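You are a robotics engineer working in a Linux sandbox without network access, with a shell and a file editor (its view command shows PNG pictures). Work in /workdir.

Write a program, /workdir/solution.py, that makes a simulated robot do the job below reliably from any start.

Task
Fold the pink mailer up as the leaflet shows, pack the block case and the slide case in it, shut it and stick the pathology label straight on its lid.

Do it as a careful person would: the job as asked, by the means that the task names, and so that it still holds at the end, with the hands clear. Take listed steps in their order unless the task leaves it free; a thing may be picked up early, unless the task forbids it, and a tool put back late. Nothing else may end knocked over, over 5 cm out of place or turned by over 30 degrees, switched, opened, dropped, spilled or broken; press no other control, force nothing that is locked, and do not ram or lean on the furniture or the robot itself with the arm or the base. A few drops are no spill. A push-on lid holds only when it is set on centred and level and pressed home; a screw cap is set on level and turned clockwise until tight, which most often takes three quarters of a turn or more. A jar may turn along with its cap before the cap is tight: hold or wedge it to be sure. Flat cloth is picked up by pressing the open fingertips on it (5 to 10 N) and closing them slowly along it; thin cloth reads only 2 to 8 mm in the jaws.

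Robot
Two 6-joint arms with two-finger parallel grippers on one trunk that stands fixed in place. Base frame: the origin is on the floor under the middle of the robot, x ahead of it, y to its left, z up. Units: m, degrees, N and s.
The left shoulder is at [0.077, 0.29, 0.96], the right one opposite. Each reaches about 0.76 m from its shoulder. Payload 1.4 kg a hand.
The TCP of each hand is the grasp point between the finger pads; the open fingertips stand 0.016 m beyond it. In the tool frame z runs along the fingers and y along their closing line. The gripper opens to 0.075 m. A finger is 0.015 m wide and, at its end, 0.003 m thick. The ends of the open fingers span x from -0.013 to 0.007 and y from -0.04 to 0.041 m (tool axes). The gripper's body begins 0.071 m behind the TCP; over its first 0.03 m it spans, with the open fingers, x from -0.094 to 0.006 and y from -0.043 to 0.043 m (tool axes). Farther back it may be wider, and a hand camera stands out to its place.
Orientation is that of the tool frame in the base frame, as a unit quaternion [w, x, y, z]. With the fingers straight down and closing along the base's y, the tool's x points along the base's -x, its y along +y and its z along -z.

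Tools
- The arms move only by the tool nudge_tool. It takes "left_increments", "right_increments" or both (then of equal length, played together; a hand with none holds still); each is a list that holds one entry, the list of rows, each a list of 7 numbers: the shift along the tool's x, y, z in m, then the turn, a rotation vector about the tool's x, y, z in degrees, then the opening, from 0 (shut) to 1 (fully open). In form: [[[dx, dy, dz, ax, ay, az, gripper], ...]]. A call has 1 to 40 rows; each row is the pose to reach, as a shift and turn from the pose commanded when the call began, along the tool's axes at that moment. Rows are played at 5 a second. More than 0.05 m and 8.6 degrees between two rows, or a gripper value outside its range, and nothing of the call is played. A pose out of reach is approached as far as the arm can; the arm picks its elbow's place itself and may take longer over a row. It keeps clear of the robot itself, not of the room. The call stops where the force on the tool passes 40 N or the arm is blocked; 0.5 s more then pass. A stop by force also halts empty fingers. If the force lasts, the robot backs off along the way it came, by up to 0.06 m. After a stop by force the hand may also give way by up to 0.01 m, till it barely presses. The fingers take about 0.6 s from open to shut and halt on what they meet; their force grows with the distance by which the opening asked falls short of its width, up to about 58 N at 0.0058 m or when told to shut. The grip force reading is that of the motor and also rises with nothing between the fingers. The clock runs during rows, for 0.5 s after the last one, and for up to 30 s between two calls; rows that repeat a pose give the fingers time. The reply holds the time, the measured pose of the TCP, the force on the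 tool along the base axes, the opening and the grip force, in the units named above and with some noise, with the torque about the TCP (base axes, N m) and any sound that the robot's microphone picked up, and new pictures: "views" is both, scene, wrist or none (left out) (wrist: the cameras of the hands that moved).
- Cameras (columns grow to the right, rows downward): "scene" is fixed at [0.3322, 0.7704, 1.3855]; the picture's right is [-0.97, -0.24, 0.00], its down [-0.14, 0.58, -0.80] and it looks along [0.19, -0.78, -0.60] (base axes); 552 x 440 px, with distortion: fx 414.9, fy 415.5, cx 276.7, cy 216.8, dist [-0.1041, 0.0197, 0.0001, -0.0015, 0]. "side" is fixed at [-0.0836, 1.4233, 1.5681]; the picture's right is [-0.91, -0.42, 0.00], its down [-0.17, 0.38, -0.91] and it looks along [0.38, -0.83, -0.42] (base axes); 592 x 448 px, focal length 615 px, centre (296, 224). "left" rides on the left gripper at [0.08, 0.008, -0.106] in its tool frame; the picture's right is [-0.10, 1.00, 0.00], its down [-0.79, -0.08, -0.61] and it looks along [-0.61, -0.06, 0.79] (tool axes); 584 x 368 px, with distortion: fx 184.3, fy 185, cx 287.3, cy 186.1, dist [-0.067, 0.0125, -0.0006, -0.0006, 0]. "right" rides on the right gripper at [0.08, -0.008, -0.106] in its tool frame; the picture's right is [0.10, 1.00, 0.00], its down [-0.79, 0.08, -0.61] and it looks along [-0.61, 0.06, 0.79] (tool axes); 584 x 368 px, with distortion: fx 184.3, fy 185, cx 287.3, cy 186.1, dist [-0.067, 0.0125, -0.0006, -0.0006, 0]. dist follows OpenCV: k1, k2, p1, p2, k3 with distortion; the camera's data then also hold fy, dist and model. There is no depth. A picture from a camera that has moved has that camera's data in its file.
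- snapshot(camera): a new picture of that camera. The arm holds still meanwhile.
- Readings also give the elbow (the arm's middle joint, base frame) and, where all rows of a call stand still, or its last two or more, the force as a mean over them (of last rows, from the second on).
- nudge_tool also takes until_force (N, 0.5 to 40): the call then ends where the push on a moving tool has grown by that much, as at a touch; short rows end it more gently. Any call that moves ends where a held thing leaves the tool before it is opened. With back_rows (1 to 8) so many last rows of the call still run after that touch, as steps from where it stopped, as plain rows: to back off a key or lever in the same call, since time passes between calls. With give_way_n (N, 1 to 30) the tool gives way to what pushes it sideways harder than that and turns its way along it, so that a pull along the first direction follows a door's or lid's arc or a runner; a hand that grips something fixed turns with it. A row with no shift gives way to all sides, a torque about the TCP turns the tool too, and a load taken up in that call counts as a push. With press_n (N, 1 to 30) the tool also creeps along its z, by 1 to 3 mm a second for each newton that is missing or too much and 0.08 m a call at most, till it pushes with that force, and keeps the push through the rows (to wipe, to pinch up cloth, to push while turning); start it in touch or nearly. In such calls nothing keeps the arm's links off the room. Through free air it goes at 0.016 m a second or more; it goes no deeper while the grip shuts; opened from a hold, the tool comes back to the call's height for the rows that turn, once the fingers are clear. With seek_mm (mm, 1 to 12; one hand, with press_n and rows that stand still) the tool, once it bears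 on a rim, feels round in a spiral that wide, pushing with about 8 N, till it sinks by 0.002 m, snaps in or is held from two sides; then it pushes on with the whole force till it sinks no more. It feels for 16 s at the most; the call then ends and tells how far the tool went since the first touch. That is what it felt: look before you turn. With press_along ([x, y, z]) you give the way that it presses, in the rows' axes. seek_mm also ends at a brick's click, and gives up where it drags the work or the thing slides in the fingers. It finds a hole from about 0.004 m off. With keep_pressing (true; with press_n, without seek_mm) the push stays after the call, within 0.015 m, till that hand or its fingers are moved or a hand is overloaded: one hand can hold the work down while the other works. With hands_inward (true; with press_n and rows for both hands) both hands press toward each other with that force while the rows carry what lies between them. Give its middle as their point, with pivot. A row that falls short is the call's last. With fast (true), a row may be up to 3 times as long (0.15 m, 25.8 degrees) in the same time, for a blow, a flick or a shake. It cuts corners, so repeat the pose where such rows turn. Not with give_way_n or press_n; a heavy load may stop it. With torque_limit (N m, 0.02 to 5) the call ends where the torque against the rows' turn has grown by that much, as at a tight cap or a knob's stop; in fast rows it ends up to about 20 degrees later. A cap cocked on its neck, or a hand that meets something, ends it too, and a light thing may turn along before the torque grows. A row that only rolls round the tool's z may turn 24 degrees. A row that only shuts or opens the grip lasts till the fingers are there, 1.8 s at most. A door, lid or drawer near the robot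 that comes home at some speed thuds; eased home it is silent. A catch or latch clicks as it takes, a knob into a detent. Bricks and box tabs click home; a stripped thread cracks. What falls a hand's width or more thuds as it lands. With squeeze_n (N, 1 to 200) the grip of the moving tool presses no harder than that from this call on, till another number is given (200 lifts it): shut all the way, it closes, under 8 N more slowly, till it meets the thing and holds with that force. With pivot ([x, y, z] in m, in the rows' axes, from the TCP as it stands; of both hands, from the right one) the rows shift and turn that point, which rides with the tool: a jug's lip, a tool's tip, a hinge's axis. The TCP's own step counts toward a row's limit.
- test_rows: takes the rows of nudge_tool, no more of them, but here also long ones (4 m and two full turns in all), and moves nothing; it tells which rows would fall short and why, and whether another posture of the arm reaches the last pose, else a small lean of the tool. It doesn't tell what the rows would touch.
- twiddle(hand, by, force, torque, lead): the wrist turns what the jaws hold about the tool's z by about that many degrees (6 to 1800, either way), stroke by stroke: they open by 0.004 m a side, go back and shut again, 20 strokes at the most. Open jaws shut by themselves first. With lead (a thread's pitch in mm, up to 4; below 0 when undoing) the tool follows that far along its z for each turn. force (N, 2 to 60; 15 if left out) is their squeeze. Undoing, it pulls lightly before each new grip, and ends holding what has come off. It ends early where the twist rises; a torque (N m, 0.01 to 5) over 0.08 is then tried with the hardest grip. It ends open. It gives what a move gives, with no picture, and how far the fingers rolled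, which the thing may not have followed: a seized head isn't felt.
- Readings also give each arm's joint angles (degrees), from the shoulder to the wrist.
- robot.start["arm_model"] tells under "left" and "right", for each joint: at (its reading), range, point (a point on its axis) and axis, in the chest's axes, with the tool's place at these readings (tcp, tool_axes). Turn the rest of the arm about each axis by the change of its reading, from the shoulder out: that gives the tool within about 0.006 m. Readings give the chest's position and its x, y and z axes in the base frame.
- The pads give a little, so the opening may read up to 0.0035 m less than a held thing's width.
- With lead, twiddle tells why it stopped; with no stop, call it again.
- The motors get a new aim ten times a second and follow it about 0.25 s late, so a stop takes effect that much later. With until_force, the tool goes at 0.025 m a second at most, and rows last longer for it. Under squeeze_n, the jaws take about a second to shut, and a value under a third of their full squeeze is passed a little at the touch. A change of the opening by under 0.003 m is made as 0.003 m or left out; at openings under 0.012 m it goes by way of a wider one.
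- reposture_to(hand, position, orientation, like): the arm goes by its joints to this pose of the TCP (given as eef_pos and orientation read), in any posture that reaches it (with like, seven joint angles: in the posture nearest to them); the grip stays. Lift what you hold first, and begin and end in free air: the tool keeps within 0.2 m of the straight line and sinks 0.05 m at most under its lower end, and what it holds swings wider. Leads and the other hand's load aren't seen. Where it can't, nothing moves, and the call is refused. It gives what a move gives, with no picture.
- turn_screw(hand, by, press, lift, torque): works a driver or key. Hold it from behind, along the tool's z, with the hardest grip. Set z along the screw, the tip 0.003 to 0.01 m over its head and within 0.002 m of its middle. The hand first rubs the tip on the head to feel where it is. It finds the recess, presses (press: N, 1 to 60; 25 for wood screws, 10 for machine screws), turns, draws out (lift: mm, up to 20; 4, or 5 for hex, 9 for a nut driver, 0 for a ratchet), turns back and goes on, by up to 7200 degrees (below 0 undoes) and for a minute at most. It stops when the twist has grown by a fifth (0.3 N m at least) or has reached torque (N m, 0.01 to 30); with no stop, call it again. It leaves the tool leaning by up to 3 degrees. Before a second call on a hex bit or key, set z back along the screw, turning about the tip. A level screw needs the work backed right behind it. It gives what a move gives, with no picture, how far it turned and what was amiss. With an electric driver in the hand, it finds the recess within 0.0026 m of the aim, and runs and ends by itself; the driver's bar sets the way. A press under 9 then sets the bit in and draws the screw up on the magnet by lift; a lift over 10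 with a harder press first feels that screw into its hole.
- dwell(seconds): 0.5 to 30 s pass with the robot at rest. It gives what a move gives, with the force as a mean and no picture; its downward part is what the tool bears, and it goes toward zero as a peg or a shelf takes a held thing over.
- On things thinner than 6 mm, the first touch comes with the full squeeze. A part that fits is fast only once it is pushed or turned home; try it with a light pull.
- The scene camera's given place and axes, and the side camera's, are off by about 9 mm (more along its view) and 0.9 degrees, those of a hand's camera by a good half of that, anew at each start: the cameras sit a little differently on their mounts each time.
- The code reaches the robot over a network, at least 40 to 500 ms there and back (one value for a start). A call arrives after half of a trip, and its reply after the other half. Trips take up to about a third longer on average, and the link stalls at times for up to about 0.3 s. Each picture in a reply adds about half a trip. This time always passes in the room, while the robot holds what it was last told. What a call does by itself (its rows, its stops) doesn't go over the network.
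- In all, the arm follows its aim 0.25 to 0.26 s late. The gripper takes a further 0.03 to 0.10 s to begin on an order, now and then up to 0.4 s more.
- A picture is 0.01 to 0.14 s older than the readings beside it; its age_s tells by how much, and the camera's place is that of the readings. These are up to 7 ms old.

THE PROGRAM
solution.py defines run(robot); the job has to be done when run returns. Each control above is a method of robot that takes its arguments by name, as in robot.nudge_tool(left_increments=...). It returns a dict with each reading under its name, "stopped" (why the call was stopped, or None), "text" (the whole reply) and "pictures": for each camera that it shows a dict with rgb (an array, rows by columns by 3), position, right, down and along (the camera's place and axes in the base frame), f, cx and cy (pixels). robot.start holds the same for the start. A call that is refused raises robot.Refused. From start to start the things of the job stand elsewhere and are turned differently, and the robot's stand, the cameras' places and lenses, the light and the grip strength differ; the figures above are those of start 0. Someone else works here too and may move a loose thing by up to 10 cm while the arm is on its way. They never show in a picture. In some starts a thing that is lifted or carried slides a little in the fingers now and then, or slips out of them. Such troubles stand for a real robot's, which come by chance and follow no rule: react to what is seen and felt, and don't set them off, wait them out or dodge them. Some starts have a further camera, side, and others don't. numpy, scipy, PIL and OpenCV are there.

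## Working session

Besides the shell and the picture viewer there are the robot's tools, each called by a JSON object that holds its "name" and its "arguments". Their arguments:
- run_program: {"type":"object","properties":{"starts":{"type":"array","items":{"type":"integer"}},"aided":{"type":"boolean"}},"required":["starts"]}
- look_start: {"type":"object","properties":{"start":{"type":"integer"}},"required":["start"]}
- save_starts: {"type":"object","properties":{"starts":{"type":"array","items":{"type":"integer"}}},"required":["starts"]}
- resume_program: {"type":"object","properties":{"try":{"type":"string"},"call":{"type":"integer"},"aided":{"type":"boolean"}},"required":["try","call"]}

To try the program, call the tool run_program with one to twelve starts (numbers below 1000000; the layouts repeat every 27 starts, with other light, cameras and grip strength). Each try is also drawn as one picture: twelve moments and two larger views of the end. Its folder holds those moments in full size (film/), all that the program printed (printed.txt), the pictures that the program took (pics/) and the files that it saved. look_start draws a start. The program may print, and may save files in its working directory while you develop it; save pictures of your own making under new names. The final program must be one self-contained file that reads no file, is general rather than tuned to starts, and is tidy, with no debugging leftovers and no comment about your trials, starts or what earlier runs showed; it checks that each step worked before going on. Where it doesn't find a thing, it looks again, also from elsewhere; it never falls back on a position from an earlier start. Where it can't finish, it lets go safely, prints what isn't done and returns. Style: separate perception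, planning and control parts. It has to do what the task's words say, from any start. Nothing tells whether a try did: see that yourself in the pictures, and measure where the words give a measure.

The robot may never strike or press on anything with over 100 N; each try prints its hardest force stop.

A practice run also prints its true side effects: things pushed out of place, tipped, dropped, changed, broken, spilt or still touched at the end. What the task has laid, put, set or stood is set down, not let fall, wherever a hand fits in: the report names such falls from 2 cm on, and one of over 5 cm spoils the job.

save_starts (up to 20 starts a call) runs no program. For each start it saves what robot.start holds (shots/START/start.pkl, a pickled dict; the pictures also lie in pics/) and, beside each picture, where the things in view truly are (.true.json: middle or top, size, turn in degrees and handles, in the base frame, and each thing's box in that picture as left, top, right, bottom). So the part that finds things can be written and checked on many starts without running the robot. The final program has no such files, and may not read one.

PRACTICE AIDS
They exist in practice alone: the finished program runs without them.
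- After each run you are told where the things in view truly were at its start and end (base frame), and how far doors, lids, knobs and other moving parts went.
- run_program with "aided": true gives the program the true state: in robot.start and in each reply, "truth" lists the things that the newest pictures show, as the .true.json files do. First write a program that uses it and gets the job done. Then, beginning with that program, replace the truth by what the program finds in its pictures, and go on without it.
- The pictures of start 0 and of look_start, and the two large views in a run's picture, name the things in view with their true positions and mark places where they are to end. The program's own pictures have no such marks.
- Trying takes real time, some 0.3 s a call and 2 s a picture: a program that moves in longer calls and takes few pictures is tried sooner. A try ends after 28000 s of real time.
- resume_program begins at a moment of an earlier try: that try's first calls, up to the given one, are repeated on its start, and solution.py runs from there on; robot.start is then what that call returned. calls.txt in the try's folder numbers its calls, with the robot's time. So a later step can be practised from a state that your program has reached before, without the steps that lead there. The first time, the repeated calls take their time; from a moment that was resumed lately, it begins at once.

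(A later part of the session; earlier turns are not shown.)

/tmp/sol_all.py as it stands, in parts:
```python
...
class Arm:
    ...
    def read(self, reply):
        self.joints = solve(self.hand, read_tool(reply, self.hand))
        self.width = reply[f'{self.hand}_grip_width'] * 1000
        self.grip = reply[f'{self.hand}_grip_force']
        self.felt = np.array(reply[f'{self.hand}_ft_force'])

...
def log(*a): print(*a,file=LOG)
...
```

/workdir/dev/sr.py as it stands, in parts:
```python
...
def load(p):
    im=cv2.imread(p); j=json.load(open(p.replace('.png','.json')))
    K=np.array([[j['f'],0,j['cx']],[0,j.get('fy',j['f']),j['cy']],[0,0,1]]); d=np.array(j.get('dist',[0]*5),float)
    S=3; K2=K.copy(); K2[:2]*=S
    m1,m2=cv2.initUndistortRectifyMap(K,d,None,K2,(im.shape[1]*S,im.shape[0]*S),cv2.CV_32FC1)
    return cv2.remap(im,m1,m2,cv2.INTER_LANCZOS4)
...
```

```bash
cd /workdir; cat src/h.py | sed -n 1,150p; for r in runs/077* runs/080* runs/081*; do a=$(grep -m1 '== making the back' $r/log.txt | grep -o 'call [0-9]*' | cut -c6-); b=$(grep -m1 '== making the left' $r/log.txt | grep -o 'call [0-9]*'| cut -c6-); c=$(grep -A100000 '== making the left' $r/log.txt | grep '^==' | sed -n 2p | grep -o 'call [0-9]*'| cut -c6-); echo -n "$(basename $r | sed 's/_start/:/') $((${b:-0}-${a:-0}))/$((${c:-0}-${b:-0}))  "; done
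```

```text
# ---------------- development harness ----------------
import pickle, os, sys, copy, signal, time, traceback
def _alarm(*a): raise SystemExit('WATCHDOG')
signal.signal(signal.SIGALRM,_alarm)
np.set_printoptions(precision=1, suppress=True, linewidth=170)
TRUTH_NAME={n:'pink mailer '+{'front':'front wall','back':'back wall','tuck':'tuck flap'}.get(n,n.replace('outer','outer wall').replace('inner','inner wall').replace(' top',' wall top').replace(' wing',' lid wing')) for n in CREASES}
SHORT={n:{'front':'F','back':'B','lid':'Lid','tuck':'Tk'}.get(n,''.join(w[0] for w in n.split()).upper()) for n in CREASES}
LOG=open('log.txt','w',buffering=1); SPY=JOB=None; STOP_AT=None; TWEAK={}
def log(*a): print(*a,file=LOG)
def vec(v,f='%.1f'): return '['+' '.join(f%x for x in v)+']'
def angs(a,fresh=None): return ' '.join('%s=%.0f%s'%(SHORT[n],v,'' if fresh is None or n in fresh else '?') for n,v in a.items() if abs(v)>2.5)
Arm.told=0
class Spy:
    def __init__(s,robot):
        global SPY; SPY=s
        s.r=robot; s.start=robot.start; signal.alarm(300); s.Refused=robot.Refused; s.n=0; s.truth={}; s.angles=dict.fromkeys(CREASES,0.); s.fresh=set(); s.time=0; s.note(robot.start)
        if RESUME: s.start=dict(s.start,pictures={h:robot.snapshot(camera=h)['pictures'][h] for h in HANDS})
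    def note(s,r):
        s.time=r.get('time',s.time)
        if 'left_ft_force' in r: s.last=r
        for t in r.get('truth') or ():
            s.truth[t['name']]=t
            for n in CREASES:
                if t['name']==TRUTH_NAME[n]: s.angles[n]=t['now']; s.fresh.add(n)
    def __getattr__(s,name):
        f=getattr(s.r,name)
        def call(**k):
            if name!='snapshot': s.fresh=set()
            signal.alarm(1500); r=f(**k); s.n+=1; s.note(r); signal.alarm(300)
            if s.n>4000: raise SystemExit('TOO MANY CALLS')
            for l in r['text'].split('\n'):
                if l and (name!='snapshot' or 'heard' in l) and not l.startswith(('left_','right_','chest','time','left joints','right joints','truth')): log('   >>',s.n,l[:160])
            return r
        return call
    def place(s,name='pink mailer'):
        t=s.truth.get('pathology label' if name=='label' else name)
        return t and flat_pose(t['centre'][0]*1e3,t['centre'][1]*1e3,t['yaw'],740 if name=='pink mailer' else t['centre'][2]*1e3-t['size'][2]*500)
    def news(s):
        t=s.truth.get('pink mailer'); old=s.__dict__.setdefault('told',{}); o=[]
        if not t: return ''
        p=np.r_[np.multiply(t['centre'][:2],1e3),t['yaw']*2,t['tilt']*2]
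        if abs(p-old.get('p',1e9)).max()>2.5: old['p']=p; o.append('M(%.0f %.0f|%g t%g)'%(*p[:2],t['yaw'],t['tilt']))
        for n in CREASES:
            if n in s.fresh and abs(s.angles[n]-old.get(n,0))>2.5: old[n]=s.angles[n]; o.append('%s=%.0f'%(SHORT[n],s.angles[n]))
        return ' '.join(o)
    def text(s):
        t=s.truth.get('pink mailer')
        return t and 'M(%.0f %.0f %.0f|%g t%g) '%(*np.multiply(t['centre'],1e3)-(0,0,740),t['yaw'],t['tilt'])+angs(s.angles,s.fresh)
def wrapm(cls,name):
    def deco(g):
        if cls is None: f=globals()[name]; globals()[name]=lambda *a,**k:g(f,*a,**k)
        else: f=getattr(cls,name); setattr(cls,name,lambda *a,**k:g(f,*a,**k))
    return deco
def caller():
    return '<'.join([f.name for f in traceback.extract_stack()[::-1] if f.name[0] not in '<_' and f.name not in('caller','move','attempt','work','run','call')][:3])
@wrapm(Arms,'move')
def _move(f,A,*a,**k):
    f(A,*a,**k); Bi=inverse(JOB.mailer.place); o=[]
    for h in HANDS:
        if h in k or A[h].force.any() and np.linalg.norm(A[h].tool[:3,3]-A[h].told)>1.5:
            A[h].told=A[h].tool[:3,3]; p=apply(Bi@A[h].tool,TIP); o.append('%s%s e%s F%s w%.1f'%(h[0].upper(),vec(p,'%.0f'),vec(p-apply(Bi@A[h].goal,TIP)),vec(Bi[:3,:3]@A[h].felt,'%.0f'),A[h].width)+(' g%.0f'%A[h].grip if A[h].grip>3 else ''))
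    who=caller()
    if any(w in who for w in TWEAK.get('peek',())) and not any(w in who for w in ('visit','park','settle')):
        for c in TWEAK.get('cams',['scene']): A.listen(SPY.snapshot(camera=c))
        o.append('|| '+SPY.news())
        if ('tuck' in who and 'start' not in who or 'shut_lid' in who) and 'let_go' not in who and 'hold' not in who:
            h=[h for h in HANDS if h in k][0]; fr=JOB.mailer.folded({n:SPY.angles[n] for n in ('lid','tuck','back')}).frames(); tips=sorted((apply(A[h].tool,(7,s*A[h].width/2,19)) for s in (1,-1)),key=lambda p:apply(Bi,p)[1])
            o.append('a%.0f t%.0f front%s rear%s'%(SPY.angles['lid'],SPY.angles['tuck'],vec(apply(inverse(fr['tuck']),tips[0])[1:]-(214,0),'%.0f'),vec(apply(inverse(fr['lid']),tips[1])[1:]-(214,0),'%.0f')))
    log('  ',SPY.n,who.rsplit('<',1)[0] if who.count('<')>1 else who,*o)
@wrapm(Planner,'rooms')
def _rooms(f,P,*a):
    r=f(P,*a)
    if min(r)<min(getattr(P,'why',[1e9])): P.why=np.round(r)
    return r
@wrapm(Planner,'choose')
def _choose(f,P,options,trial,*a,**k):
    seen=[]
    def t(*o):
        P.why=[1e9]; seen.append([o,None,False])
        for r in trial(*o): seen[-1][1]=P.why; yield r
        seen[-1][2]=True
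    try: return f(P,options,t,*a,**k)
    finally:
        pr=lambda o:[x if np.size(x)<4 else '.' for x in o if not hasattr(x,'tool')]
        if os.environ.get('WHY'):
            for o,w,_ in seen[:40]: log('        ',pr(o),w)
        done=[x for x in seen if x[2]]
        if done: log('   choose %.0f'%min(done[-1][1]),caller(),len(seen),pr(done[-1][0]),done[-1][1])
def rel(a,b): d=inverse(b)@a; return vec(d[:3,3])+'%.1f'%yaw_of(d)
def pack_pic(p): return dict(hand=p.hand,joints=p.joints,slack=JOINT_SLACK,rgb=np.uint8(np.clip(p.rgb+.5,0,255)),blocked=np.packbits(p.blocked>.5),offsets=p.camera.arm.offsets,error=p.camera.error,given=p.camera.given,focal=p.camera.focal)
def dump(kind,pictures,**k):
    if 'FAKE' in globals(): return
    os.makedirs('looks',exist_ok=True); i=len(os.listdir('looks'))
    pickle.dump(dict(kind=kind,n=SPY.n,pics=[pack_pic(p) for p in pictures],truth=SPY.truth,true_angles=SPY.angles,fresh=SPY.fresh,**k),open('looks/%03d.pkl'%i,'wb')); return i
@wrapm(None,'fit')
def _fit(f,*a,**k):
    global LAST_FIT; LAST_FIT=f(*a,**k); return LAST_FIT
LAST_FIT=Fit(0,0,0)
@wrapm(None,'track_mailer')
def _track(f,pictures,mailer,unsure):
    t=time.process_time(); m=f(pictures,mailer,unsure); i=dump('mailer',pictures,place=mailer.place,angles=mailer.angles,unsure=unsure,seen=m and (m.place,m.angles))
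    log(' SEE#%s %.2f %.0fs'%(i,LAST_FIT.support,time.process_time()-t),'NONE' if m is None else vec(place_of(m))+' moved'+rel(m.place,mailer.place)+' '+angs(m.angles))
    if SPY.truth and m:
        d={n:m.angles[n]-SPY.angles[n] for n in SPY.fresh}; log('   true',SPY.text(),'| err',rel(m.place,SPY.place()),'!!' if max(map(abs,d.values()),default=0)>7 else '',angs(d))
    return m
@wrapm(None,'find_thing')
def _thing(f,pictures,name,z):
    p=f(pictures,name,z); i=dump('thing',pictures,name=name,z=z,seen=p); t=SPY.place(name)
    log(' THING#%s'%i,name,'%.2f'%LAST_FIT.support,'NONE' if p is None else vec(p[:3,3])+'%.1f'%yaw_of(p)+(' err'+rel(p,t) if t is not None else '')); return p
@wrapm(None,'fit_thing')
def _fthing(f,pictures,name,place,*a):
    p=f(pictures,name,place,*a)
    if 'find_thing' not in caller(): log(' HELD#%s'%dump('held',pictures,name=name,place=place,seen=p.place),name,'%.2f'%p.support,rel(p.place,place))
    return p
@wrapm(None,'lies_in')
def _lies(f,picture,name,mailer):
    r=f(picture,name,mailer); log(' LIES#%s'%dump('lies',[picture],name=name,place=mailer.place),name,r); return r
@wrapm(Eyes,'calibrate')
def _cal(f,E,pictures,blank):
    m=f(E,pictures,blank); i=dump('cal',pictures,place=blank.place,seen=m and (m.place,m.angles))
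    log(' CAL#%s'%i,'%d/%d'%(len(E.series[-1][1]) if m else 0,len(pictures)),'NONE' if m is None else vec(place_of(m))+('err'+rel(m.place,SPY.place()) if SPY.truth else '')+' strain'+vec([abs(p.jitter/JOINT_SLACK).max() for p in pictures]),*[vec(E.arms[h].offsets)+vec(E[h].error) for h in HANDS]); return m
@wrapm(Failure,'__init__')
def _fail(f,e,*a): f(e,*a); log(' FAILURE',*a,caller())
def state(job):
    return dict(n=SPY.n,arms={h:job.arms[h].__dict__ for h in HANDS},mailer=(job.mailer.place,job.mailer.angles),table=job.table.__dict__,things=job.things,done=job.done,obstacles=job.planner.obstacles,
        cams={h:(job.eyes[h].error,job.eyes[h].gains,job.eyes[h].given) for h in HANDS},series=len(job.eyes.series),angles=SPY.angles,truth=SPY.truth)
@wrapm(Job,'attempt')
def _attempt(f,job,action,creases):
    name=next(job.steps())[0]
    if STOP_AT and any(w in name for w in STOP_AT) or job.tries[name]>TWEAK.get('tries',99): pickle.dump(state(job),open('ck_%d.pkl'%SPY.n,'wb')); log('== stop at call',SPY.n); raise SystemExit
    log('==',name,'| call',SPY.n,'%.0fs'%SPY.time); pickle.dump(state(job),open('ck_%d.pkl'%SPY.n,'wb'))
    f(job,action,creases)
@wrapm(Job,'__init__')
def _init(f,job,robot):
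    global JOB; f(job,robot); JOB=job
def restore(job,path):
    d=pickle.load(open('/workdir/runs/'+path+'.pkl','rb')); SPY.n=TWEAK.get('n',d['n']); SPY.angles=d['angles']; SPY.truth=d['truth']
    job.mailer=Mailer(*d['mailer']); job.table=Table.__new__(Table); job.table.__dict__=d['table']; job.things=d['things']; job.done=d['done']; job.planner.obstacles=d['obstacles']; job.eyes.series=[None]*d['series']; job.survey=lambda:None
    for h in HANDS:
        job.arms[h].__dict__.update(d['arms'][h]); job.arms[h].__dict__.update(TWEAK.get(h,{})); job.eyes[h].error,job.eyes[h].gains,job.eyes[h].given=d['cams'][h]
        if 'FAKE' in globals(): FAKE.cmd[h]=job.arms[h].command; FAKE.nudge_tool(**{h+'_increments':[[[0]*6+[job.arms[h].gap/75]]]})
RESUME=None; _run=run
def run(robot):
    if RESUME: wrapm(Job,'__init__')(lambda f,job,r:(f(job,r),restore(job,RESUME))[0])
    try: _run(Spy(robot))
    except SystemExit as e: log('EXIT',e)
    except Exception: log(traceback.format_exc()); print(traceback.format_exc()[-600:])
    log('== end call',SPY.n,'%.0fs'%SPY.time,SPY.text())
077:13 73/30  077:14 63/30  077:15 73/30  077:16 0/0  077:18 54/34  077:19 65/30  077:21 100/50  077:22 81/32  077:24 73/31  077:26 71/34  077:3 0/0  077:9 258/34  080:0 69/49  080:1 -361/0  080:10 53/38  080:16 71/38  080:19 69/38  080:2 -294/0  080:26 78/178  080:3 75/47  080:4 87/40  080:5 55/40  080:6 72/43  080:7 -306/0  081:17 69/38  081:23 184/37  081:25 -278/0  081:28 54/40  081:29 -288/0  081:30 -335/0  081:34 -295/0  081:37 195/51  081:46 132/48  081:47 48/44  081:53 94/40  081:8 -279/0  
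```

```bash
cd /workdir; sec(){ awk -v a="$2" -v n="$3" 'index($0,a)&&!s{s=1} s&&c++<n' runs/$1/log.txt | grep -v 'travel<visit\|travel<park' | cut -c1-${W:-190}; }; sec 081_start23 '== making the back' 90
```

```text
== making the back and right walls | call 330 497s
   choose 9 fit_beside<hold_down<raise_back 24 [None] [115.  50.  20.  50.  21.   9.   9. 301. 294. 301. 287.]
   331 travel<approach R[103 6 19] e[1.4 -3.5 -2.4] F[-0 -0 0] w0.0 g36
 SEE#45 0.82 0s [419.0 56.6 -90.5] moved[-0.9 -1.5 0.0]0.1 F=76 RFE=91 RBE=99 LFE=92 LBE=98
   true M(414 56 1|-91 t0) F=79 RFE=92 RBE=99 LFE=93 LBE=97 | err [-0.7 5.0 -4.3]0.5  
   333 hold_down<raise_back R[111 -1 -5] e[8.7 -10.8 -7.6] F[1 -2 28] w0.0 g36
   choose 10 raise_back<close_right 7 [8, np.float64(56.1575523580951)] [119.  81.  20.  50.  10.  11.  39. 293. 286. 293. 279.]
   334 travel<raise_back L[-75 89 29] e[1.3 -1.8 1.6] F[-2 -4 0] w33.9
   335 settle<raise_back L[-76 90 29] e[0.1 -0.6 1.5] F[-1 -3 -0] w33.9
   336 raise_back<close_right L[-73 89 29] e[3.2 -1.0 1.5] F[-2 -4 0] w2.0 g52
   337 raise_back<close_right L[-74 48 44] e[1.8 -3.5 -4.5] F[1 -1 10] w2.0 g52
   339 raise_back<close_right L[-76 76 40] e[0.2 -0.2 -1.1] F[-1 -1 0] w33.9
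   choose 7 raise_back<close_right 7 [20, np.float64(68.8366537969523)] [ 75.  66.  20.  50.   7.  10.  23. 338. 331. 338. 324.]
   340 raise_back<close_right L[-76 78 42] e[0.4 3.0 1.0] F[-1 -3 -1] w33.9
   341 settle<raise_back L[-77 74 41] e[-0.6 -0.4 0.5] F[-1 -2 0] w33.9
   342 raise_back<close_right L[-74 74 41] e[1.7 -0.3 0.5] F[0 -2 1] w2.0 g52
   343 raise_back<close_right L[-86 37 41] e[0.7 -4.3 -5.0] F[0 1 9] w2.0 g52
   345 raise_back<close_right L[-78 68 40] e[1.0 -1.7 -3.2] F[-1 -1 -0] w33.9
   choose 14 raise_back<close_right 3 [-3, 86] [ 99.  52.  20.  50.  33.  14.  18. 323. 316. 323. 309.]
   346 raise_back<close_right L[-78 70 42] e[0.5 3.7 -1.7] F[-2 -3 0] w33.9
   347 settle<raise_back L[-79 64 43] e[-0.0 -1.4 -0.5] F[1 4 0] w33.9
   348 raise_back<close_right L[-78 65 43] e[0.0 -0.9 -0.2] F[-0 -2 0] w2.0 g53
   349 raise_back<close_right L[-87 21 30] e[-0.4 -5.6 -7.5] F[1 1 11] w2.0 g52
   350 let_go<close_right R[123 -1 40] e[-0.5 0.7 -0.3] F[-2 1 -0] w0.0 g36
 SEE#46 0.80 1s [417.9 52.7 -89.9] moved[2.9 -2.6 0.0]0.8 F=79 B=86 RFE=91 RBE=97 LFE=93 LBE=76
   true M(411 57 2|-89 t0) F=79 B=87 RFE=92 RBE=99? LFE=93 LBE=75 | err [4.4 6.8 -4.3]-0.9  
   choose 20 start_side<close_side<close_right 1 [] [103. 168.  20.  50. 177.  40.  66. 102. 100.  80. 100.]
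   354 travel<catch R[203 -12 4] e[2.8 -1.8 -0.0] F[1 -1 8] w42.1 || M(411 57|-89 t0) B=87 LBE=75
   356 catch<start_side R[192 -11 5] e[-2.8 -0.7 0.4] F[5 -2 4] w42.9 || 
   358 catch<start_side R[191 -10 18] e[-2.8 -0.1 -0.6] F[2 -1 -1] w42.5 || RO=3
   360 follow<catch R[188 -10 34] e[-3.2 -0.3 -1.9] F[4 -1 -0] w42.5 || RO=6 RT=7 RI=6
   362 follow<catch R[182 -10 51] e[-3.2 -0.1 -3.1] F[4 -0 -0] w42.5 || RO=10 RT=11 RI=10
   364 follow<catch R[151 -5 82] e[-16.4 5.2 -3.5] F[-0 0 -0] w42.5 || RO=0 RT=2 RI=-2
   366 follow<catch R[124 -6 108] e[-17.4 3.6 -3.1] F[1 -1 -0] w42.5 || 
   367 rise<start_side R[197 -10 89] e[-3.7 0.3 0.2] F[-0 -0 -1] w42.5
 SEE#47 0.74 1s [417.7 53.4 -89.7] moved[-0.7 -0.2 0.0]0.2 F=78 B=86 RFE=89 RBE=96 LFE=93 LBE=76
   true M(411 57 1|-90 t0) F=79 B=87 RFE=92 RBE=99 LFE=93 LBE=75 | err [3.6 6.7 -4.3]0.3  RFE=-3 RBE=-3
   choose 20 start_side<close_side<close_right 1 [] [103. 168.  20.  50. 177.  40.  65. 103. 101.  80. 100.]
   371 travel<catch R[202 -13 4] e[2.0 -2.6 -0.1] F[-0 0 5] w42.1 || 
   373 catch<start_side R[192 -12 5] e[-2.5 -1.7 0.3] F[6 -3 4] w42.9 || 
   375 catch<start_side R[191 -12 18] e[-2.8 -1.8 -0.5] F[3 -0 -0] w42.9 || RT=6 RI=2
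   377 follow<catch R[188 -11 35] e[-3.3 -1.2 -1.6] F[4 -1 -0] w42.5 || RO=4 RT=10 RI=7
   379 follow<catch R[176 -10 52] e[-9.1 -0.0 -1.5] F[0 0 -1] w42.5 || RO=-0 RT=2 RI=-1
   381 follow<catch R[149 -6 84] e[-18.8 4.4 -2.2] F[0 -1 -1] w42.5 || 
   383 follow<catch R[125 -7 107] e[-16.8 3.2 -4.2] F[1 -1 -1] w42.5 || 
   384 rise<start_side R[197 -10 89] e[-3.2 0.4 -0.4] F[0 -0 -1] w42.5
 SEE#48 0.73 1s [416.6 54.1 -90.0] moved[-0.7 -1.0 0.0]-0.3 F=84 B=86 RFE=89 RBE=95 RT=5 LFE=93 LBE=76
   true M(411 57 1|-90 t0) F=79 B=87 RFE=92 RBE=99 LFE=93 LBE=75 | err [2.9 5.6 -4.3]0.0  RFE=-3 RBE=-4 F=5
   choose 20 start_side<close_side<close_right 1 [] [104. 167.  20.  50. 177.  40.  65. 103. 101.  80. 102.]
   388 travel<catch R[203 -12 4] e[2.2 -2.3 -0.1] F[-0 1 5] w42.1 || 
   390 catch<start_side R[192 -12 5] e[-2.4 -1.5 0.2] F[5 -2 4] w42.9 || 
   392 catch<start_side R[191 -11 17] e[-2.8 -0.7 -1.6] F[4 -1 -1] w42.9 || RT=6 RI=2
   394 follow<catch R[188 -11 34] e[-3.0 -0.6 -2.0] F[4 -1 -0] w42.5 || RO=5 RT=10 RI=7
   396 follow<catch R[182 -10 51] e[-3.9 -0.4 -3.1] F[3 -1 -1] w42.5 || RO=9 RT=14 RI=10
   398 follow<catch R[160 -10 82] e[-7.3 0.2 -4.1] F[2 -0 -1] w42.5 || RO=17 RT=26 RI=14
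   400 follow<catch R[133 -8 106] e[-8.6 1.6 -5.7] F[1 -2 -0] w42.5 || RO=35
   401 rise<start_side R[200 -8 89] e[-0.3 1.8 -0.7] F[-0 -0 -0] w42.5
 SEE#49 0.76 1s [416.6 53.9 -90.5] moved[0.2 -0.1 0.0]-0.5 F=84 B=86 RFE=89 RBE=95 RO=13 RT=11 LFE=93 LBE=76
   true M(411 58 1|-90 t0) F=79 B=87 RFE=92 RBE=99? RO=35? RT=11? LFE=93 LBE=76 | err [4.1 5.6 -4.3]-0.5  RFE=-3 F=6
   choose 15 roll_over<close_side<close_right 1 [30] [194.  77.  20.  36.  74.  15.  34. 159. 152. 159. 145.]
   405 travel<roll_over R[214 -1 23] e[3.9 -3.0 -2.4] F[1 -1 1] w10.1 || RO=12 RT=12 RI=1
   407 roll_over<close_side R[82 -7 94] e[-1.1 -5.7 -5.2] F[4 -2 1] w61.6 || M(410 59|-91 t0) RO=91 RT=32 RI=12
   409 roll_over<close_side R[64 -6 53] e[2.2 -4.7 -4.3] F[2 -1 2] w53.0 || RFE=95 RT=74 RI=35
   411 roll_over<close_side R[72 -5 30] e[6.8 -3.5 -3.8] F[-1 0 3] w30.8 || RFE=90 RBE=93 RI=81
   413 roll_over<close_side R[81 -2 23] e[2.3 -0.5 0.4] F[-3 2 0] w10.5 || RBE=90 RT=66 RI=114
   415 lock_side<close_side R[78 -3 23] e[-2.4 -1.4 -0.6] F[-2 1 -1] w16.0 || 
   418 lock_side<close_side R[81 -3 18] e[0.6 -1.8 -3.5] F[-0 -6 23] w9.4 g19 || 
   420 lock_side<close_side R[81 -1 12] e[0.3 -1.1 -4.4] F[1 -7 22] w9.0 g18 || 
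   422 lock_side<close_side R[81 1 8] e[0.3 -1.2 -3.5] F[-0 -7 21] w9.0 g18 || 
   424 lock_side<close_side R[78 -2 21] e[-2.9 -0.3 -3.0] F[-2 2 -1] w16.0 || 
   427 lock_side<close_side R[82 -2 15] e[0.9 -1.3 -5.9] F[1 -8 27] w9.0 g22 || 
   429 lock_side<close_side R[83 -2 11] e[1.8 -2.2 -5.5] F[1 -8 27] w9.0 g22 || 
   431 lock_side<close_side R[83 -1 6] e[1.8 -2.7 -5.5] F[1 -9 27] w9.4 g23 || RT=70 RI=110
   433 lock_side<close_side R[76 -3 22] e[-4.4 -0.9 -2.3] F[-2 2 -0] w16.0 || RT=64
   436 lock_side<close_side R[81 -2 18] e[0.6 -1.4 -3.3] F[1 -7 22] w9.4 g18 || RI=113
   438 lock_side<close_side R[81 -1 13] e[0.6 -1.4 -3.5] F[0 -8 22] w9.4 g17 || RT=68
   440 lock_side<close_side R[81 -0 9] e[0.4 -1.8 -2.5] F[0 -7 22] w9.4 g18 || RI=110
   442 lock_side<close_side R[81 1 6] e[0.2 -2.3 0.3] F[1 -8 22] w9.0 g18 || RT=72
   444 lock_side<close_side R[78 -1 22] e[-2.6 0.9 -2.5] F[-2 1 -1] w16.0 || RT=66
   447 lock_side<close_side R[82 -2 17] e[1.0 -0.9 -3.6] F[0 -8 26] w9.0 g22 || RT=69
   449 lock_side<close_side R[82 -1 14] e[1.3 -1.9 -2.6] F[1 -8 26] w9.4 g22 || 
   451 lock_side<close_side R[82 -1 9] e[1.5 -2.2 -2.3] F[1 -9 27] w9.4 g22 || F=81 RT=73 RI=107
   453 lock_side<close_side R[83 0 3] e[1.7 -2.8 -2.3] F[2 -9 27] w9.4 g24 || 
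   455 lock_side<close_side R[79 -2 5] e[-3.1 -2.0 1.9] F[2 -2 20] w8.6 g52 || 
   456 let_go<close_side R[83 -22 41] e[1.6 0.1 -1.3] F[-2 1 -1] w74.9
```

```bash
cd /workdir; diff bak/080/g_job.py src/g_job.py | sed -n 1,110p | cut -c1-170; diff bak/080/f_skills.py src/f_skills.py | cut -c1-170;  diff bak/080/c_ctl.py src/c_ctl.py
```

```text
4a5,7
> # How often a step of some kind may be tried, where that is not six times.
> MOST_TRIES = {'sliding': 14, 'bending': 10, 'making': 4}
> 
44,45c47,50
<         swings = [Swing(self.mailer, name, (128.3 * sign, 76 * flip), aim(back, -sign * tilt), LIFT_GAP, (-25 * sign, 40 * flip))
<                   for back, tilt in LIFT_LEANS]
---
>         rotations = [aim(back, -sign * tilt) for back, tilt in LIFT_LEANS]
>         if wall == 'back' and self.tries[f'bending the {name} up'] % 2 == 0:
>             rotations.insert(0, turn(Z, -15 * sign) @ aim(0, -26 * sign))
>         swings = [Swing(self.mailer, name, (128.3 * sign, 76 * flip), rotation, LIFT_GAP, (-25 * sign, 40 * flip)) for rotation in rotations]
79a85
>         self.check_pinch(hand)
96c102
<         around = scene(slant, start, spin, 38).way
---
>         around, inward = scene(slant, start, spin, 38).way, self.turned(SIDES[hand] * (start - spin) / 45 * X)
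98c104
<             around, *(scene(slant, start + share * (spin - start), spin, 17 * (1 - share)).way._replace(rows=2)
---
>             around, *(scene(slant, start + share * (spin - start), spin, 17 * (1 - share)).way._replace(force=share * inward, rows=2)
99a106
>         self.check_pinch(hand)
136,138c143,146
<             lambda lean, end: self.planner.trial(hand, (scene(start, lean, 30), scene(end, lean))), enough=11)
<         around, arm = scene(start, lean, 30).way, self.arms[hand]
<         if arm.gap == 30:
---
>             lambda lean, end: (room + min(room, 5) * (end >= 86) for room in
>                                self.planner.trial(hand, (scene(start, lean, 34), scene(end, lean)))), enough=11 + 5 * (start > 15))
>         around, arm, away = scene(start, lean, 34).way, self.arms[hand], self.turned((0, -30, 40))
>         if apart(arm.goal, around.tool)[0] < 25:
141c149
<             self.travel(hand, shifted(around.tool, self.turned((0, -30, 35))), around.gap, then=[around])
---
>             self.travel(hand, shifted(around.tool, away), around.gap, then=[around])
144c152,158
<         self.arms.move(**{hand: [scene(wall, lean).way for wall in np.linspace(start, end, 9)]})
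---
>         gripped = arm.width > THINNEST and apart(arm.tool, arm.goal)[0] < 10
>         if gripped:
>             self.arms.move(**{hand: [scene(wall, lean).way for wall in np.linspace(start, end, 9)]})
>         if not gripped or arm.width < THINNEST:
>             self.let_go(hand, around.gap, away)
>             self.look(hand, {'back': start, name: ear})
>             return False
148c162
<                                      Way(force=NO_FORCE, rows=1), Way(gap=30.0, rows=1), Way(rows=1)]})
---
>                                      Way(force=NO_FORCE, rows=1), Way(gap=around.gap, rows=1), Way(rows=1)]})
234c248
<         for _ in range(10):
---
>         for _ in range(9):
255c269
<         if not any(self.raise_back() for _ in range(3)):
---
>         if not any(self.raise_back() for _ in range(6)):
275a290,291
>         if self.arms[OTHER[hand]].force.any():
>             self.withdraw()
387a404
>         self.check_pinch(hand)
395a413
>         """Fold a wing of the lid so far that it stays leaning inward, where it will bear the tuck flap."""
399c417
<         swings = [Swing(self.mailer, f'{hand} wing', (126.5 * sign, 168), turn(Z, sign * heading) @ aim(pitch, 0, spin * sign), sway=8)
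---
>         swings = [Swing(self.mailer, f'{hand} wing', (126.5 * sign, 178), turn(Z, sign * heading) @ aim(pitch, 0, spin * sign), sway=8)
401c419
<         self.push_over(hand, swings, partial(self.hold_wall, OTHER[hand]), 23, 164, 4)
---
>         self.push_over(hand, swings, partial(self.hold_wall, OTHER[hand]), 20, 170, 4, load=0.7)
415c433,435
<         def folding(lid, tuck, distance, load):
---
>         def folding(tuck, distance, load):
>             load = min(load, np.interp(tuck - rest, (4, 12, 22, 33), (1, 2.5, 4, 4.7)))
>             lid = max(start, 0) + np.interp(load, (1, 2.5, 4, 4.7), (4, 8, 11, 13.5)) if load else start
416a437
>             distance -= 4 * (rest > 65 and tuck < 100)
426c447
<         first, wedged = folding(start, rest, 43, 0), max(start, 0) + 16
---
>         first, wedged = folding(rest, 43, 0), max(start, 0) + 16
430,432c451,452
<         path = [folding(start, rest, 43, 0)] + [
<             folding(wedged - lid, max(rest + 4, tuck), distance, load) for lid, tuck, distance, load in (
<                 (12, 52, 45, 1), (8, 60, 47, 2.5), (5, 70, 48, 4), (5, 81, 48, 4.2), (4, 92, 47, 4.2), (3, 104, 45, 4.7), (2, 115, 44, 4.7))]
---
>         path = [folding(rest, 43, 0)] + [folding(max(rest + 4, tuck), distance, load) for tuck, distance, load in (
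>             (52, 45, 1), (60, 47, 2.5), (70, 48, 4), (81, 48, 4.2), (92, 47, 4.2), (104, 45, 4.7), (115, 44, 4.7))]
438,440c458,460
<         self.follow(hand, [leading(lid) for lid in np.linspace(wedged + 13, 68, 6)], Z)
<         drift = (apply(arm.tool, TIP) - apply(arm.goal, TIP)) * (1, 1, 0)
<         self.mailer = Mailer(shifted(self.mailer.place, drift), self.mailer.angles)
---
>         lagging = (leading(68) for _ in range(3) if arm.lag[2] > 5)
>         self.follow(hand, chain(map(leading, np.linspace(wedged + 13, 68, 6)), lagging), Z)
>         self.mailer = Mailer(shifted(self.mailer.place, arm.lag * (1, 1, 0)), self.mailer.angles)
462a483,484
>             if arm.lag[2] > 14:
>                 raise Failure('the lid does not go down')
503a526
>         self.park(other)
581c604
<         if angles['lid'] < 40 and not self.is_placed(35, 10):
---
>         if angles['lid'] < 12 and not self.is_placed(*((35, 10) if angles['tuck'] < 30 else (55, 16))):
11a12,13
> # The least opening that the jaws read when they pinch the card.
> THINNEST = 0.8
29c31,32
<         self.arms.move(**{hand: self.planner.route(hand, goal, gap, self.mailer, load) + [*then]})
---
>         """Go through free air to a goal, let the arm catch up, and play some more ways from there."""
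>         self.arms.move(**{hand: self.planner.route(hand, goal, gap, self.mailer, load) + ([Way(rows=2), *then] if then else [])})
59,60c62,63
<         for hand, arm in self.arms.items():
<             if arm.force.any() or self.mailer.distance(apply(arm.tool, hand_cloud(arm.width))) < 15:
---
>         for (hand, arm), (away, near) in product(self.arms.items(), ((None, 15), (45 * Z, 10))):
>             if arm.force.any() or self.mailer.distance(apply(arm.tool, hand_cloud(arm.width))) < near:
62c65
<                     self.let_go(hand, max(arm.gap, 20))
---
>                     self.let_go(hand, max(arm.gap, 20), away)
221a225
>             self.check_pinch(hand)
245a250,253
>     def check_pinch(self, hand):
>         if self.arms[hand].width < THINNEST:
>             raise Failure('the card is not between the fingers')
> 
249c257
<     def bend(self, hand, swing, depth, angle, end, stride=22):
---
>     def bend(self, hand, swing, depth, angle, end, load, stride=22):
251c259
<         arm, load = self.arms[hand], 1.0
---
>         arm = self.arms[hand]
261c269
<     def push_over(self, hand, swings, hold, depth, angle, seconds):
---
>     def push_over(self, hand, swings, hold, depth, angle, seconds, load=1.0):
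270c278
<         self.bend(hand, swing, depth, start + 15, angle)
---
>         self.bend(hand, swing, depth, start + 15, angle, load)
272,273c280,281
<         back = [swing.rolling(a, depth, step=10, load=load)
<                 for a, load in zip(np.linspace(angle, rest - 6, 4)[1:], (0.6, 0.2, 0))]
---
>         back = [swing.rolling(a, depth, step=10, load=share)
>                 for a, share in zip(np.linspace(angle, rest - 6, 4)[1:], (0.6, 0.2, 0))]
282c290
<             extra = np.clip(extra + 0.5 * TIP_STIFFNESS * (apply(arm.goal, TIP) - apply(arm.tool, TIP)) * axes, -4, 4)
---
>             extra = np.clip(extra - 0.5 * TIP_STIFFNESS * arm.lag * axes, -4, 4)
43a44,48
>     @property
>     def lag(self):
>         """Where the fingertips stand from where they are meant to be."""
>         return apply(self.tool, TIP) - apply(self.goal, TIP)
> 
182,183c187
<             off = [hand for hand in hands if
<                    np.linalg.norm(apply(self[hand].tool, TIP) - apply(self[hand].goal, TIP)) > within]
---
>             off = [hand for hand in hands if np.linalg.norm(self[hand].lag) > within]
```

```bash
cd /workdir; cat > dev/walls.py <<'E'
import glob,re,sys
for run in sys.argv[1:]:
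  for r in sorted(glob.glob(f'/workdir/runs/{run}*')):
    L=open(r+'/log.txt').read().split('\n'); out=[]
    idx=[i for i,l in enumerate(L) if l.startswith('==')]
    def sec(name):
        for a,b in zip(idx,idx[1:]):
            if name in L[a]: return L[a:b]
        return []
    def tr(ls,k):
        v=[re.search(r' %s=(-?\d+)'%k,l.split('| err')[0]) for l in ls if l.startswith('   true')]
        return [int(x.group(1)) for x in v if x]
    f0=tr(sec('folding the front wall'),'F')[-1:]; f1=tr(sec('folding the left front'),'F')[-1:]; f2=tr(sec('folding the right front'),'F')[-1:]
    s=sec('making the back'); i=next((i for i,l in enumerate(s) if 'roll_over' in l),None)
    if i is None: print(r[-11:],f0,f1,f2); continue
    t=[l for l in s[:i] if l.startswith('   true')][-1].split('| err')[0][8:]
    ev=''.join('S' if 'choose' in l and 'start_side' in l else 'R' if 'choose' in l and 'roll_over' in l else 'P' if 'choose' in l and 'press_side' in l else 'l' if 'lock_side' in l and 'w16.0' in l or 'lock_side' in l and 'w15.' in l else '*' if 'click' in l else 'b' if 'choose' in l and 'raise_back<close' in l else '' for l in s)
    print(r[-11:].replace('start',''),*f0,*f1,*f2,t[:75],ev)
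E
python3 dev/walls.py 076 077 080 081
```

```text
076_10 90 85 85 M(420 45 2|-91 t0) F=81 B=89 RFE=95? RBE=98 RO=44? RT=6? LFE=95 LBE=76  bbbSSRll*
076_start11 [90] [85] [73]
076_12 89 86 86 M(413 80 1|-86 t0) F=86 B=84 RFE=95? RBE=99 RO=14? RT=13? LFE=92 LBE=73  bbSSR*
/076_start3 [] [] []
/076_5 89 86 86 M(410 49 2|-90 t0) F=86 B=90 RFE=95? RBE=100 RO=28? RT=16? LFE=96 LBE=77  bbbSR*
/076_6 89 86 86 M(420 44 2|-95 t0) F=86 B=89 RFE=93? RBE=99 RO=36? RT=11? LFE=92 LBE=77  bbbSSR*
/076_7 91 79 79 M(431 186 2|-95 t0) F=80 B=86 RFE=-36 RBE=96? RO=34? RT=11? LFE=-36 LBE=76  bbSSRlllll*
/076_start9 [] [] []
077_13 86 86 85 M(428 54 1|-94 t0) F=85 B=88 RFE=96? RBE=99 RO=44? RT=5? LFE=93 LBE=75  bbbSSR*
077_14 87 86 85 M(418 65 1|-90 t0) F=85 B=88 RFE=96? RBE=100 RO=30? RT=17? LFE=93 LBE=76  bbSSR*
077_15 86 86 86 M(432 78 2|-90 t0) F=86 B=89 RFE=96? RBE=99 RO=35? RT=12? LFE=93 LBE=77  bbbSSRl*
077_start16 [87] [85] [85]
077_18 87 85 82 M(428 155 1|-94 t0) F=82 B=86 RFE=96? RBE=94 RO=36? RT=12? LFE=92 LBE=77  bbSR*
077_19 86 85 82 M(423 140 1|-91 t0) F=82 B=86 RFE=95 RBE=98? RO=16? RT=12? LFE=93 LBE=75  bbSSRll*
077_21 86 86 86 M(418 63 2|-88 t0) F=80 B=88 RFE=93 RBE=98? RO=40? RT=8? LFE=93 LBE=75  bbSSSRll*
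077_22 86 85 86 M(410 89 2|-90 t0) F=80 B=88 RFE=94? RBE=98 RO=32? RT=14? LFE=92 LBE=76  bbSSRll*
077_24 86 86 86 M(403 84 2|-87 t0) F=86 B=88 RFE=95? RBE=96 RO=33? RT=12? LFE=93 LBE=77  bbbSSR*
077_26 86 85 86 M(446 49 1|-93 t0) F=85 B=88 RFE=94? RBE=96 RO=30? RT=15? LFE=92 LBE=77  bbbSSR*
/077_start3 [86] [85] [82]
/077_9 88 85 80 M(447 107 1|-89 t0) F=80 B=89 RFE=94? RBE=102 RT=10? LFE=92 LBE=76  bbbSSRlllRllPRlllPRlll
/080_0 86 85 82 M(421 155 2|-93 t0) F=82 B=88 RFE=95? RBE=99 RO=38? RT=13? LFE=93 LBE=76  bbSSRl*
/080_start1 [87] [85] [84]
080_10 86 86 85 M(431 44 1|-86 t0) F=85 B=88 RFE=95 RBE=100? RO=34? RT=14? LFE=93 LBE=77  bbbSR*
080_16 87 85 85 M(423 104 1|-89 t0) F=85 B=87 RFE=95? RBE=96 RO=38? RT=11? LFE=92 LBE=74  bbSSRl*
080_19 86 85 82 M(420 142 1|-91 t0) F=82 B=85 RFE=95 RBE=95? RO=16? RT=13? LFE=93 LBE=75  bbSSR*
/080_2 87 84 70 M(408 219 2|-92 t0) F=70 B=90 RFE=91 RBE=99? RO=37? RT=14? LFE=93 LBE=77  bbSRllRllRRllRRRRR
080_26 87 86 85 M(445 59 2|-92 t0) F=85 B=89 RFE=94? RBE=95 RO=37? RT=12? LFE=92 LBE=77  bbbSSR*
/080_3 87 85 82 M(415 175 2|-89 t0) F=81 B=88 RFE=95 RBE=95? RO=41? RT=9? LFE=92 LBE=76  bbSRllP*
/080_4 86 86 85 M(414 91 2|-86 t0) F=79 B=87 RFE=95 RBE=98? RO=35? RT=13? LFE=94 LBE=73  bbSSRl*
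/080_5 86 86 86 M(419 43 2|-89 t0) F=86 B=88 RFE=94? RBE=100 RO=33? RT=13? LFE=93 LBE=76  bbbSR*
/080_6 86 86 86 M(420 45 1|-94 t0) F=86 B=88 RFE=95? RBE=99 RO=38? RT=10? LFE=93 LBE=76  bbbSSR*
/080_start7 [87] [84] [70]
081_17 87 86 86 M(424 37 2|-88 t0) F=86 B=89 RFE=94? RBE=98 RO=36? RT=12? LFE=93 LBE=79  bbbSSR*
081_23 87 86 86 M(411 58 1|-90 t0) F=79 B=87 RFE=92 RBE=99? RO=35? RT=11? LFE=93 LBE=76  bbbSSSRllllPRllll*
081_25 86 84 81 M(415 194 2|-86 t0) F=74 B=88 RFE=91 RBE=99? RO=16? RT=14? LFE=93 LBE=76  bbbSRlRlllRllllRl
081_28 86 85 86 M(453 57 3|-90 t1) F=86 B=86 RFE=95? RBE=99 RO=34? RT=12? LFE=90 LBE=74  bbbSR*
081_29 86 84 78 M(409 217 2|-91 t0) F=73 B=88 RFE=95 RBE=98? RO=36? RT=13? LFE=92 LBE=76  bbSSRlRlllRllllRllllRllllRlllRlll
081_30 85 84 81 M(431 194 2|-90 t0) F=74 B=85 RFE=93 RBE=99? RO=42? RT=5? LFE=92 LBE=77  bbSSRRRRRRR
081_34 87 85 70 M(432 202 2|-94 t0) F=79 B=84 RFE=95? RBE=97 RO=15? RT=11? LFE=96 LBE=76  bbSSRlll
081_37 87 85 86 M(420 46 1|-90 t0) F=79 B=87 RFE=94 RBE=96? RO=34? RT=12? LFE=93 LBE=76  bbbSRlllPRPRl
081_46 86 86 78 M(424 138 1|-91 t0) F=78 B=86 RFE=95 RBE=98? RO=38? RT=13? LFE=93 LBE=76  bbSRlllRllP*
081_47 86 86 85 M(414 61 1|-90 t0) F=85 B=88 RFE=93? RBE=99 RO=36? RT=11? LFE=92 LBE=76  bbSR*
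081_53 87 86 85 M(448 51 1|-92 t0) F=80 B=89 RFE=95? RBE=93 RO=40? RT=7? LFE=93 LBE=75  bbbSSRlll*
/081_start8 [87] [85] [70]
```

```bash
cd /workdir; cat > dev/sec.sh <<'E'
#!/bin/bash
awk -v a="$2" -v n="$3" 'index($0,a)&&!s{s=1} s&&c++<n' /workdir/runs/$1/log.txt | grep -v 'travel<visit\|travel<park' | cut -c1-${W:-190}
E
chmod +x dev/sec.sh; dev/sec.sh 081_start46 '== packing the block' 52
```

```text
== packing the block case | call 465 806s
   choose 6 plan_grip<hover<pack 16 [-15, 0, 10, 30] [144. 194.  20. 435.  58.  25.  81.   9.   6.  34.]
   467 travel<hover R[204 69 59] e[2.1 1.2 -0.8] F[0 -2 0] w75.0
 THING#40 block case 0.17 [531.9 -199.8 745.4]-84.3 err[-18.8 7.9 -2.6]2.7
   choose 1 plan_grip<hover<pack 60 [-30, 0, 0, 30] [172. 266.  20. 474.  59.  40.  83.  44.   7.   1.]
   choose 1 plan_grip<hover<pack 60 [-30, 0, 0, 30] [172. 266.  20. 474.  59.  40.  83.  44.   7.   1.]
   469 travel<hover R[235 132 61] e[4.1 5.8 4.5] F[1 1 0] w75.0
 THING#41 block case 0.20 [530.8 -200.1 745.9]-84.4 err[-18.6 6.8 -2.1]2.6
   choose 1 plan_grip<hover<pack 60 [-30, 0, 0, 30] [172. 264.  20. 474.  60.  40.  83.  45.   8.   1.]
   choose 1 plan_grip<pack 60 [-30, 0, 0, 30] [172. 264.  20. 474.  60.  40.  83.  45.   8.   1.]
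   471 pack R[234 147 53] e[2.6 21.2 40.5] F[3 -9 21] w74.7
   472 settle<pack R[234 150 52] e[2.4 25.1 40.1] F[3 -6 13] w74.7
   473 settle<pack R[234 151 52] e[2.2 25.3 40.0] F[2 -7 14] w74.7
   475 pack R[251 162 100] e[7.0 2.1 -4.4] F[-1 -0 -0] w0.0 g45
 FAILURE the block case is not in the hand check_hold<pack
   477 pack R[245 149 186] e[1.0 1.0 -3.5] F[0 1 -1] w38.0
 SEE#42 0.54 0s [404.9 21.0 -89.8] moved[2.4 -0.5 0.0]-0.2 F=90 B=90 RFE=90 RBE=90 RO=89 RT=79 RI=96 LFE=90 LBE=90 LO=89 LT=87 LI=96
   true M(412 9 1|-92 t0) F=90 B=89 RFE=90 RBE=90? RO=90? RT=80? RI=99? LFE=90 LBE=90 LO=90 LT=83 LI=96 | err [-11.8 -7.5 0.2]2.2  LT=4
== packing the block case | call 483 850s
 LIES#43 block case False
 LIES#44 block case False
 LIES#45 block case False
 LIES#46 block case False
 THING#47 block case 0.82 [532.9 -201.2 745.8]-84.6 err[-17.4 7.8 -2.2]2.4
   choose 2 plan_grip<hover<pack 60 [-30, 0, 0, 30] [172. 266.  20. 475.  60.  40.  83.  45.   8.   2.]
   494 travel<hover R[234 129 58] e[4.1 0.1 1.2] F[0 0 1] w75.0
 THING#48 block case 0.19 [532.1 -201.2 745.8]-84.5 err[-17.4 7.0 -2.2]2.5
   choose 2 plan_grip<hover<pack 60 [-30, 0, 0, 30] [172. 266.  20. 475.  60.  40.  83.  45.   8.   2.]
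   choose 2 plan_grip<pack 60 [-30, 0, 0, 30] [172. 266.  20. 475.  60.  40.  83.  45.   8.   2.]
   496 pack R[231 134 55] e[1.4 5.5 43.0] F[5 -10 19] w74.4
   497 settle<pack R[231 134 55] e[1.5 5.8 43.0] F[4 -10 19] w74.4
   498 settle<pack R[231 134 55] e[1.5 6.1 42.9] F[3 -10 18] w74.4
   500 pack R[247 162 99] e[4.5 1.6 -5.1] F[0 0 -1] w0.0
 FAILURE the block case is not in the hand check_hold<pack
   502 pack R[243 150 186] e[0.7 2.1 -3.2] F[-1 0 -0] w32.0
 SEE#49 0.54 0s [404.6 21.2 -89.7] moved[-0.2 -0.3 0.0]0.0 F=90 B=90 RFE=90 RBE=90 RO=89 RT=79 RI=96 LFE=90 LBE=90 LO=89 LT=87 LI=96
   true M(412 9 1|-92 t0) F=90 B=89 RFE=90 RBE=90? RO=90? RT=80? RI=99? LFE=90 LBE=90 LO=90 LT=83 LI=96 | err [-11.9 -7.8 0.2]2.3  LT=4
== packing the block case | call 508 902s
```

```bash
cd /workdir; dev/sec.sh 081_start8 '== making the back' 22
```

```text
== making the back and right walls | call 279 466s
   choose 9 fit_beside<hold_down<raise_back 24 [None] [ 70.  47.  20.  50.  21.  10.   9. 312. 306. 316. 302.]
   280 travel<approach R[106 8 15] e[4.2 -2.5 -5.9] F[-1 1 -1] w0.0 g39
 SEE#35 0.80 0s [415.2 164.0 -90.6] moved[-0.9 -3.4 0.0]0.4 F=80 RFE=95 RBE=96 LFE=92 LBE=98
   true M(422 164 1|-91 t0) F=81 RFE=95 RBE=96 LFE=91 LBE=97 | err [0.2 -6.8 -2.2]0.4  
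   282 hold_down<raise_back R[111 0 -8] e[8.6 -9.5 -11.4] F[2 -0 25] w0.0 g39
   choose 10 raise_back<close_right 7 [8, np.float64(55.663273735906195)] [ 76.  76.  20.  50.  10.  12.  40. 306. 302. 311. 297.]
   283 travel<raise_back L[-76 90 26] e[0.9 -0.5 -0.7] F[-0 -2 1] w33.9
   284 raise_back<close_right L[-79 91 27] e[-2.6 0.3 0.2] F[0 -2 2] w2.0 g56
   285 raise_back<close_right L[-76 49 48] e[0.1 -3.2 -0.2] F[1 -4 13] w2.0 g56
   287 raise_back<close_right L[-78 74 35] e[-0.9 -2.7 -5.7] F[-0 -3 0] w33.9
   choose 13 raise_back<close_right 2 [-8, 86] [ 71.  53.  20.  50.  27.  13.  15. 336. 332. 341. 327.]
   288 raise_back<close_right L[-76 74 38] e[0.2 2.6 -2.6] F[-1 -3 0] w33.9
   289 settle<raise_back L[-77 70 40] e[-0.3 -1.4 -0.8] F[0 -2 -0] w33.9
   290 raise_back<close_right L[-78 70 43] e[-1.3 -0.9 2.4] F[-1 -4 -0] w2.0 g56
   >> 291 stops so far: 1, the hardest at 40 N
   >> 291 stopped in row 3 (left hand): the force on the tool passed its limit at 40 N (the readings are from after the stop); the commanded pose is now the measured one
 FAILURE a move was cut short: stopped in row 3 (left hand): the force on the tool passed its limit at 40 N (the readings are from after the stop); the commanded pose is now the measured one
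   >> 292 stops so far: 1, the hardest at 40 N
   292 let_go<withdraw L[-77 72 73] e[0.1 2.3 1.7] F[1 -2 -0] w19.9
   >> 293 stops so far: 1, the hardest at 40 N
   293 let_go<withdraw L[-77 65 72] e[0.2 -4.5 0.7] F[0 -1 1] w19.9
```

```bash
cd /workdir; grep 'CAL\|THING' runs/081_start46/log.txt | head -12 | cut -c1-260; grep '| err' runs/081_start46/log.txt | sed 's/.*| err//' | cut -c1-24 | tr '\n' ';'; echo; python3 - <<'E'
import json,glob
for s in (19,):
    T={t['name']:t for f in glob.glob(f'/workdir/shots/{s}/pics/*.true.json') for t in json.load(open(f))['things']}
    for n,t in T.items():
        if 'mailer' not in n: print(n,t['centre'],t['size'],t['yaw'])
E
ls runs/081_start46/pics | tail -30 | tr '\n' ' '
```

```text
 CAL#0 6/6 [376.9 222.9 -85.5]err[-2.5 -11.0 -0.1]1.5 strain[1.1 0.8 0.2 0.7 0.6 0.6] [-1.0 0.5 -0.3 3.6 -0.5 2.5][-6.4 -2.6 -3.8 -0.2 -0.3 -0.2] [1.3 -0.7 0.8 -1.8 0.6 0.5][-7.3 -0.5 1.1 -0.2 -0.6 -0.3]
 THING#1 block case 0.37 [467.9 -181.5 748.1]-83.7 err[-4.4 2.2 0.1]2.3
 THING#2 slide case 0.24 [397.5 -188.5 747.5]-83.9 err[-2.3 3.7 -0.5]2.1
 THING#3 label 0.28 [565.5 -167.0 825.3]-84.7 err[-12.0 0.3 2.3]1.3
 CAL#6 10/10 [415.1 167.4 -87.7]err[-14.4 -9.9 0.2]2.3 strain[1.2 1.5 0.9 1.0 1.3 1.7 2.2 0.9 1.5 1.6] [-2.9 0.3 0.1 3.7 -0.8 1.7][-4.8 -2.7 -5.6 0.0 -0.3 -0.1] [2.1 0.1 -0.2 -1.8 0.5 0.8][-4.2 -2.0 2.0 -0.1 -0.8 -0.6]
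 THING#7 block case 0.37 [472.5 -170.6 748.6]-82.8 err[-14.9 7.6 0.6]3.2
 THING#8 slide case 0.25 [397.8 -178.0 747.5]-83.0 err[-12.7 4.7 -0.5]3.0
 THING#9 label 0.26 [569.7 -154.1 826.0]-83.6 err[-24.5 5.5 3.0]2.4
 THING#40 block case 0.17 [531.9 -199.8 745.4]-84.3 err[-18.8 7.9 -2.6]2.7
 THING#41 block case 0.20 [530.8 -200.1 745.9]-84.4 err[-18.6 6.8 -2.1]2.6
 THING#47 block case 0.82 [532.9 -201.2 745.8]-84.6 err[-17.4 7.8 -2.2]2.4
 THING#48 block case 0.19 [532.1 -201.2 745.8]-84.5 err[-17.4 7.0 -2.2]2.5
 [-3.7 -10.0 -0.1]1.9  ; [-2.2 -7.4 -0.1]1.4  ; [-15.4 -11.1 0.2]2.3  ; [-14.5 -10.7 0.2]2.4  ; [-15.2 -10.3 0.2]2.6  ; [-14.6 -8.1 0.2]2.6  ; [-14.5 -8.2 0.2]2.6  ; [-12.8 -7.7 0.2]3.2  LF; [-13.0 -7.5 0.2]3.0  LF; [-13.9 -8.0 0.2]2.5  ; [-13.2 -9.4 0.2]2.2  ; [-14.1 -7.3 0.2]3.5  ; [-14.8 -8.1 0.2]3.3  ; [-15.7 -7.1 0.2]3.3  ; [-12.0 -8.3 0.2]2.7  F=; [-12.4 -10.0 0.2]2.9  ; [-14.0 -8.0 0.2]2.5  LF; [-13.2 -8.9 0.2]2.5  ; [-14.4 -7.2 0.2]2.5  ; [-14.7 -8.8 0.2]2.6  ; [-13.3 -6.6 0.2]2.6  ; [-14.2 -9.3 0.2]3.0  ; [-13.1 -10.4 0.2]2.8  L; [-14.1 -11.6 0.2]2.9  L; [-12.4 -7.8 0.2]2.9 !! ; [-12.7 -8.2 0.2]2.7 !! ; [-12.5 -9.6 0.2]2.4  RT; [-13.3 -8.6 0.2]2.1  RT; [-17.6 -10.6 0.2]2.1  R; [-13.9 -9.1 0.2]2.3  LT; [-12.3 -10.5 0.2]2.0  L; [-14.2 -7.1 0.2]2.5  LT; [-11.8 -7.5 0.2]2.2  LT; [-11.9 -7.8 0.2]2.3  LT; [-11.8 -7.5 0.2]2.3  LT; [-11.6 -7.9 0.2]2.3  LT; [-11.5 -7.8 0.2]2.3  LT; [-11.7 -8.0 0.2]2.2  LT;
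block case [0.466, -0.186, 0.758] [0.072, 0.046, 0.02] -86.0
slide case [0.394, -0.191, 0.757] [0.084, 0.032, 0.018] -86.0
pathology label [0.566, -0.179, 0.823] [0.06, 0.085, 0.0] -86.0
596_right.json 596_right.png 598_right.json 598_right.png 600_right.json 600_right.png 601_right.json 601_right.png 603_right.json 603_right.png 616_left.json 616_left.png 617_right.json 617_right.png 620_right.json 620_right.png 622_right.json 622_right.png 624_right.json 624_right.png 626_right.json 626_right.png 627_right.json 627_right.png 629_right.json 629_right.png 641_left.json 641_left.png 642_right.json 642_right.png 
```

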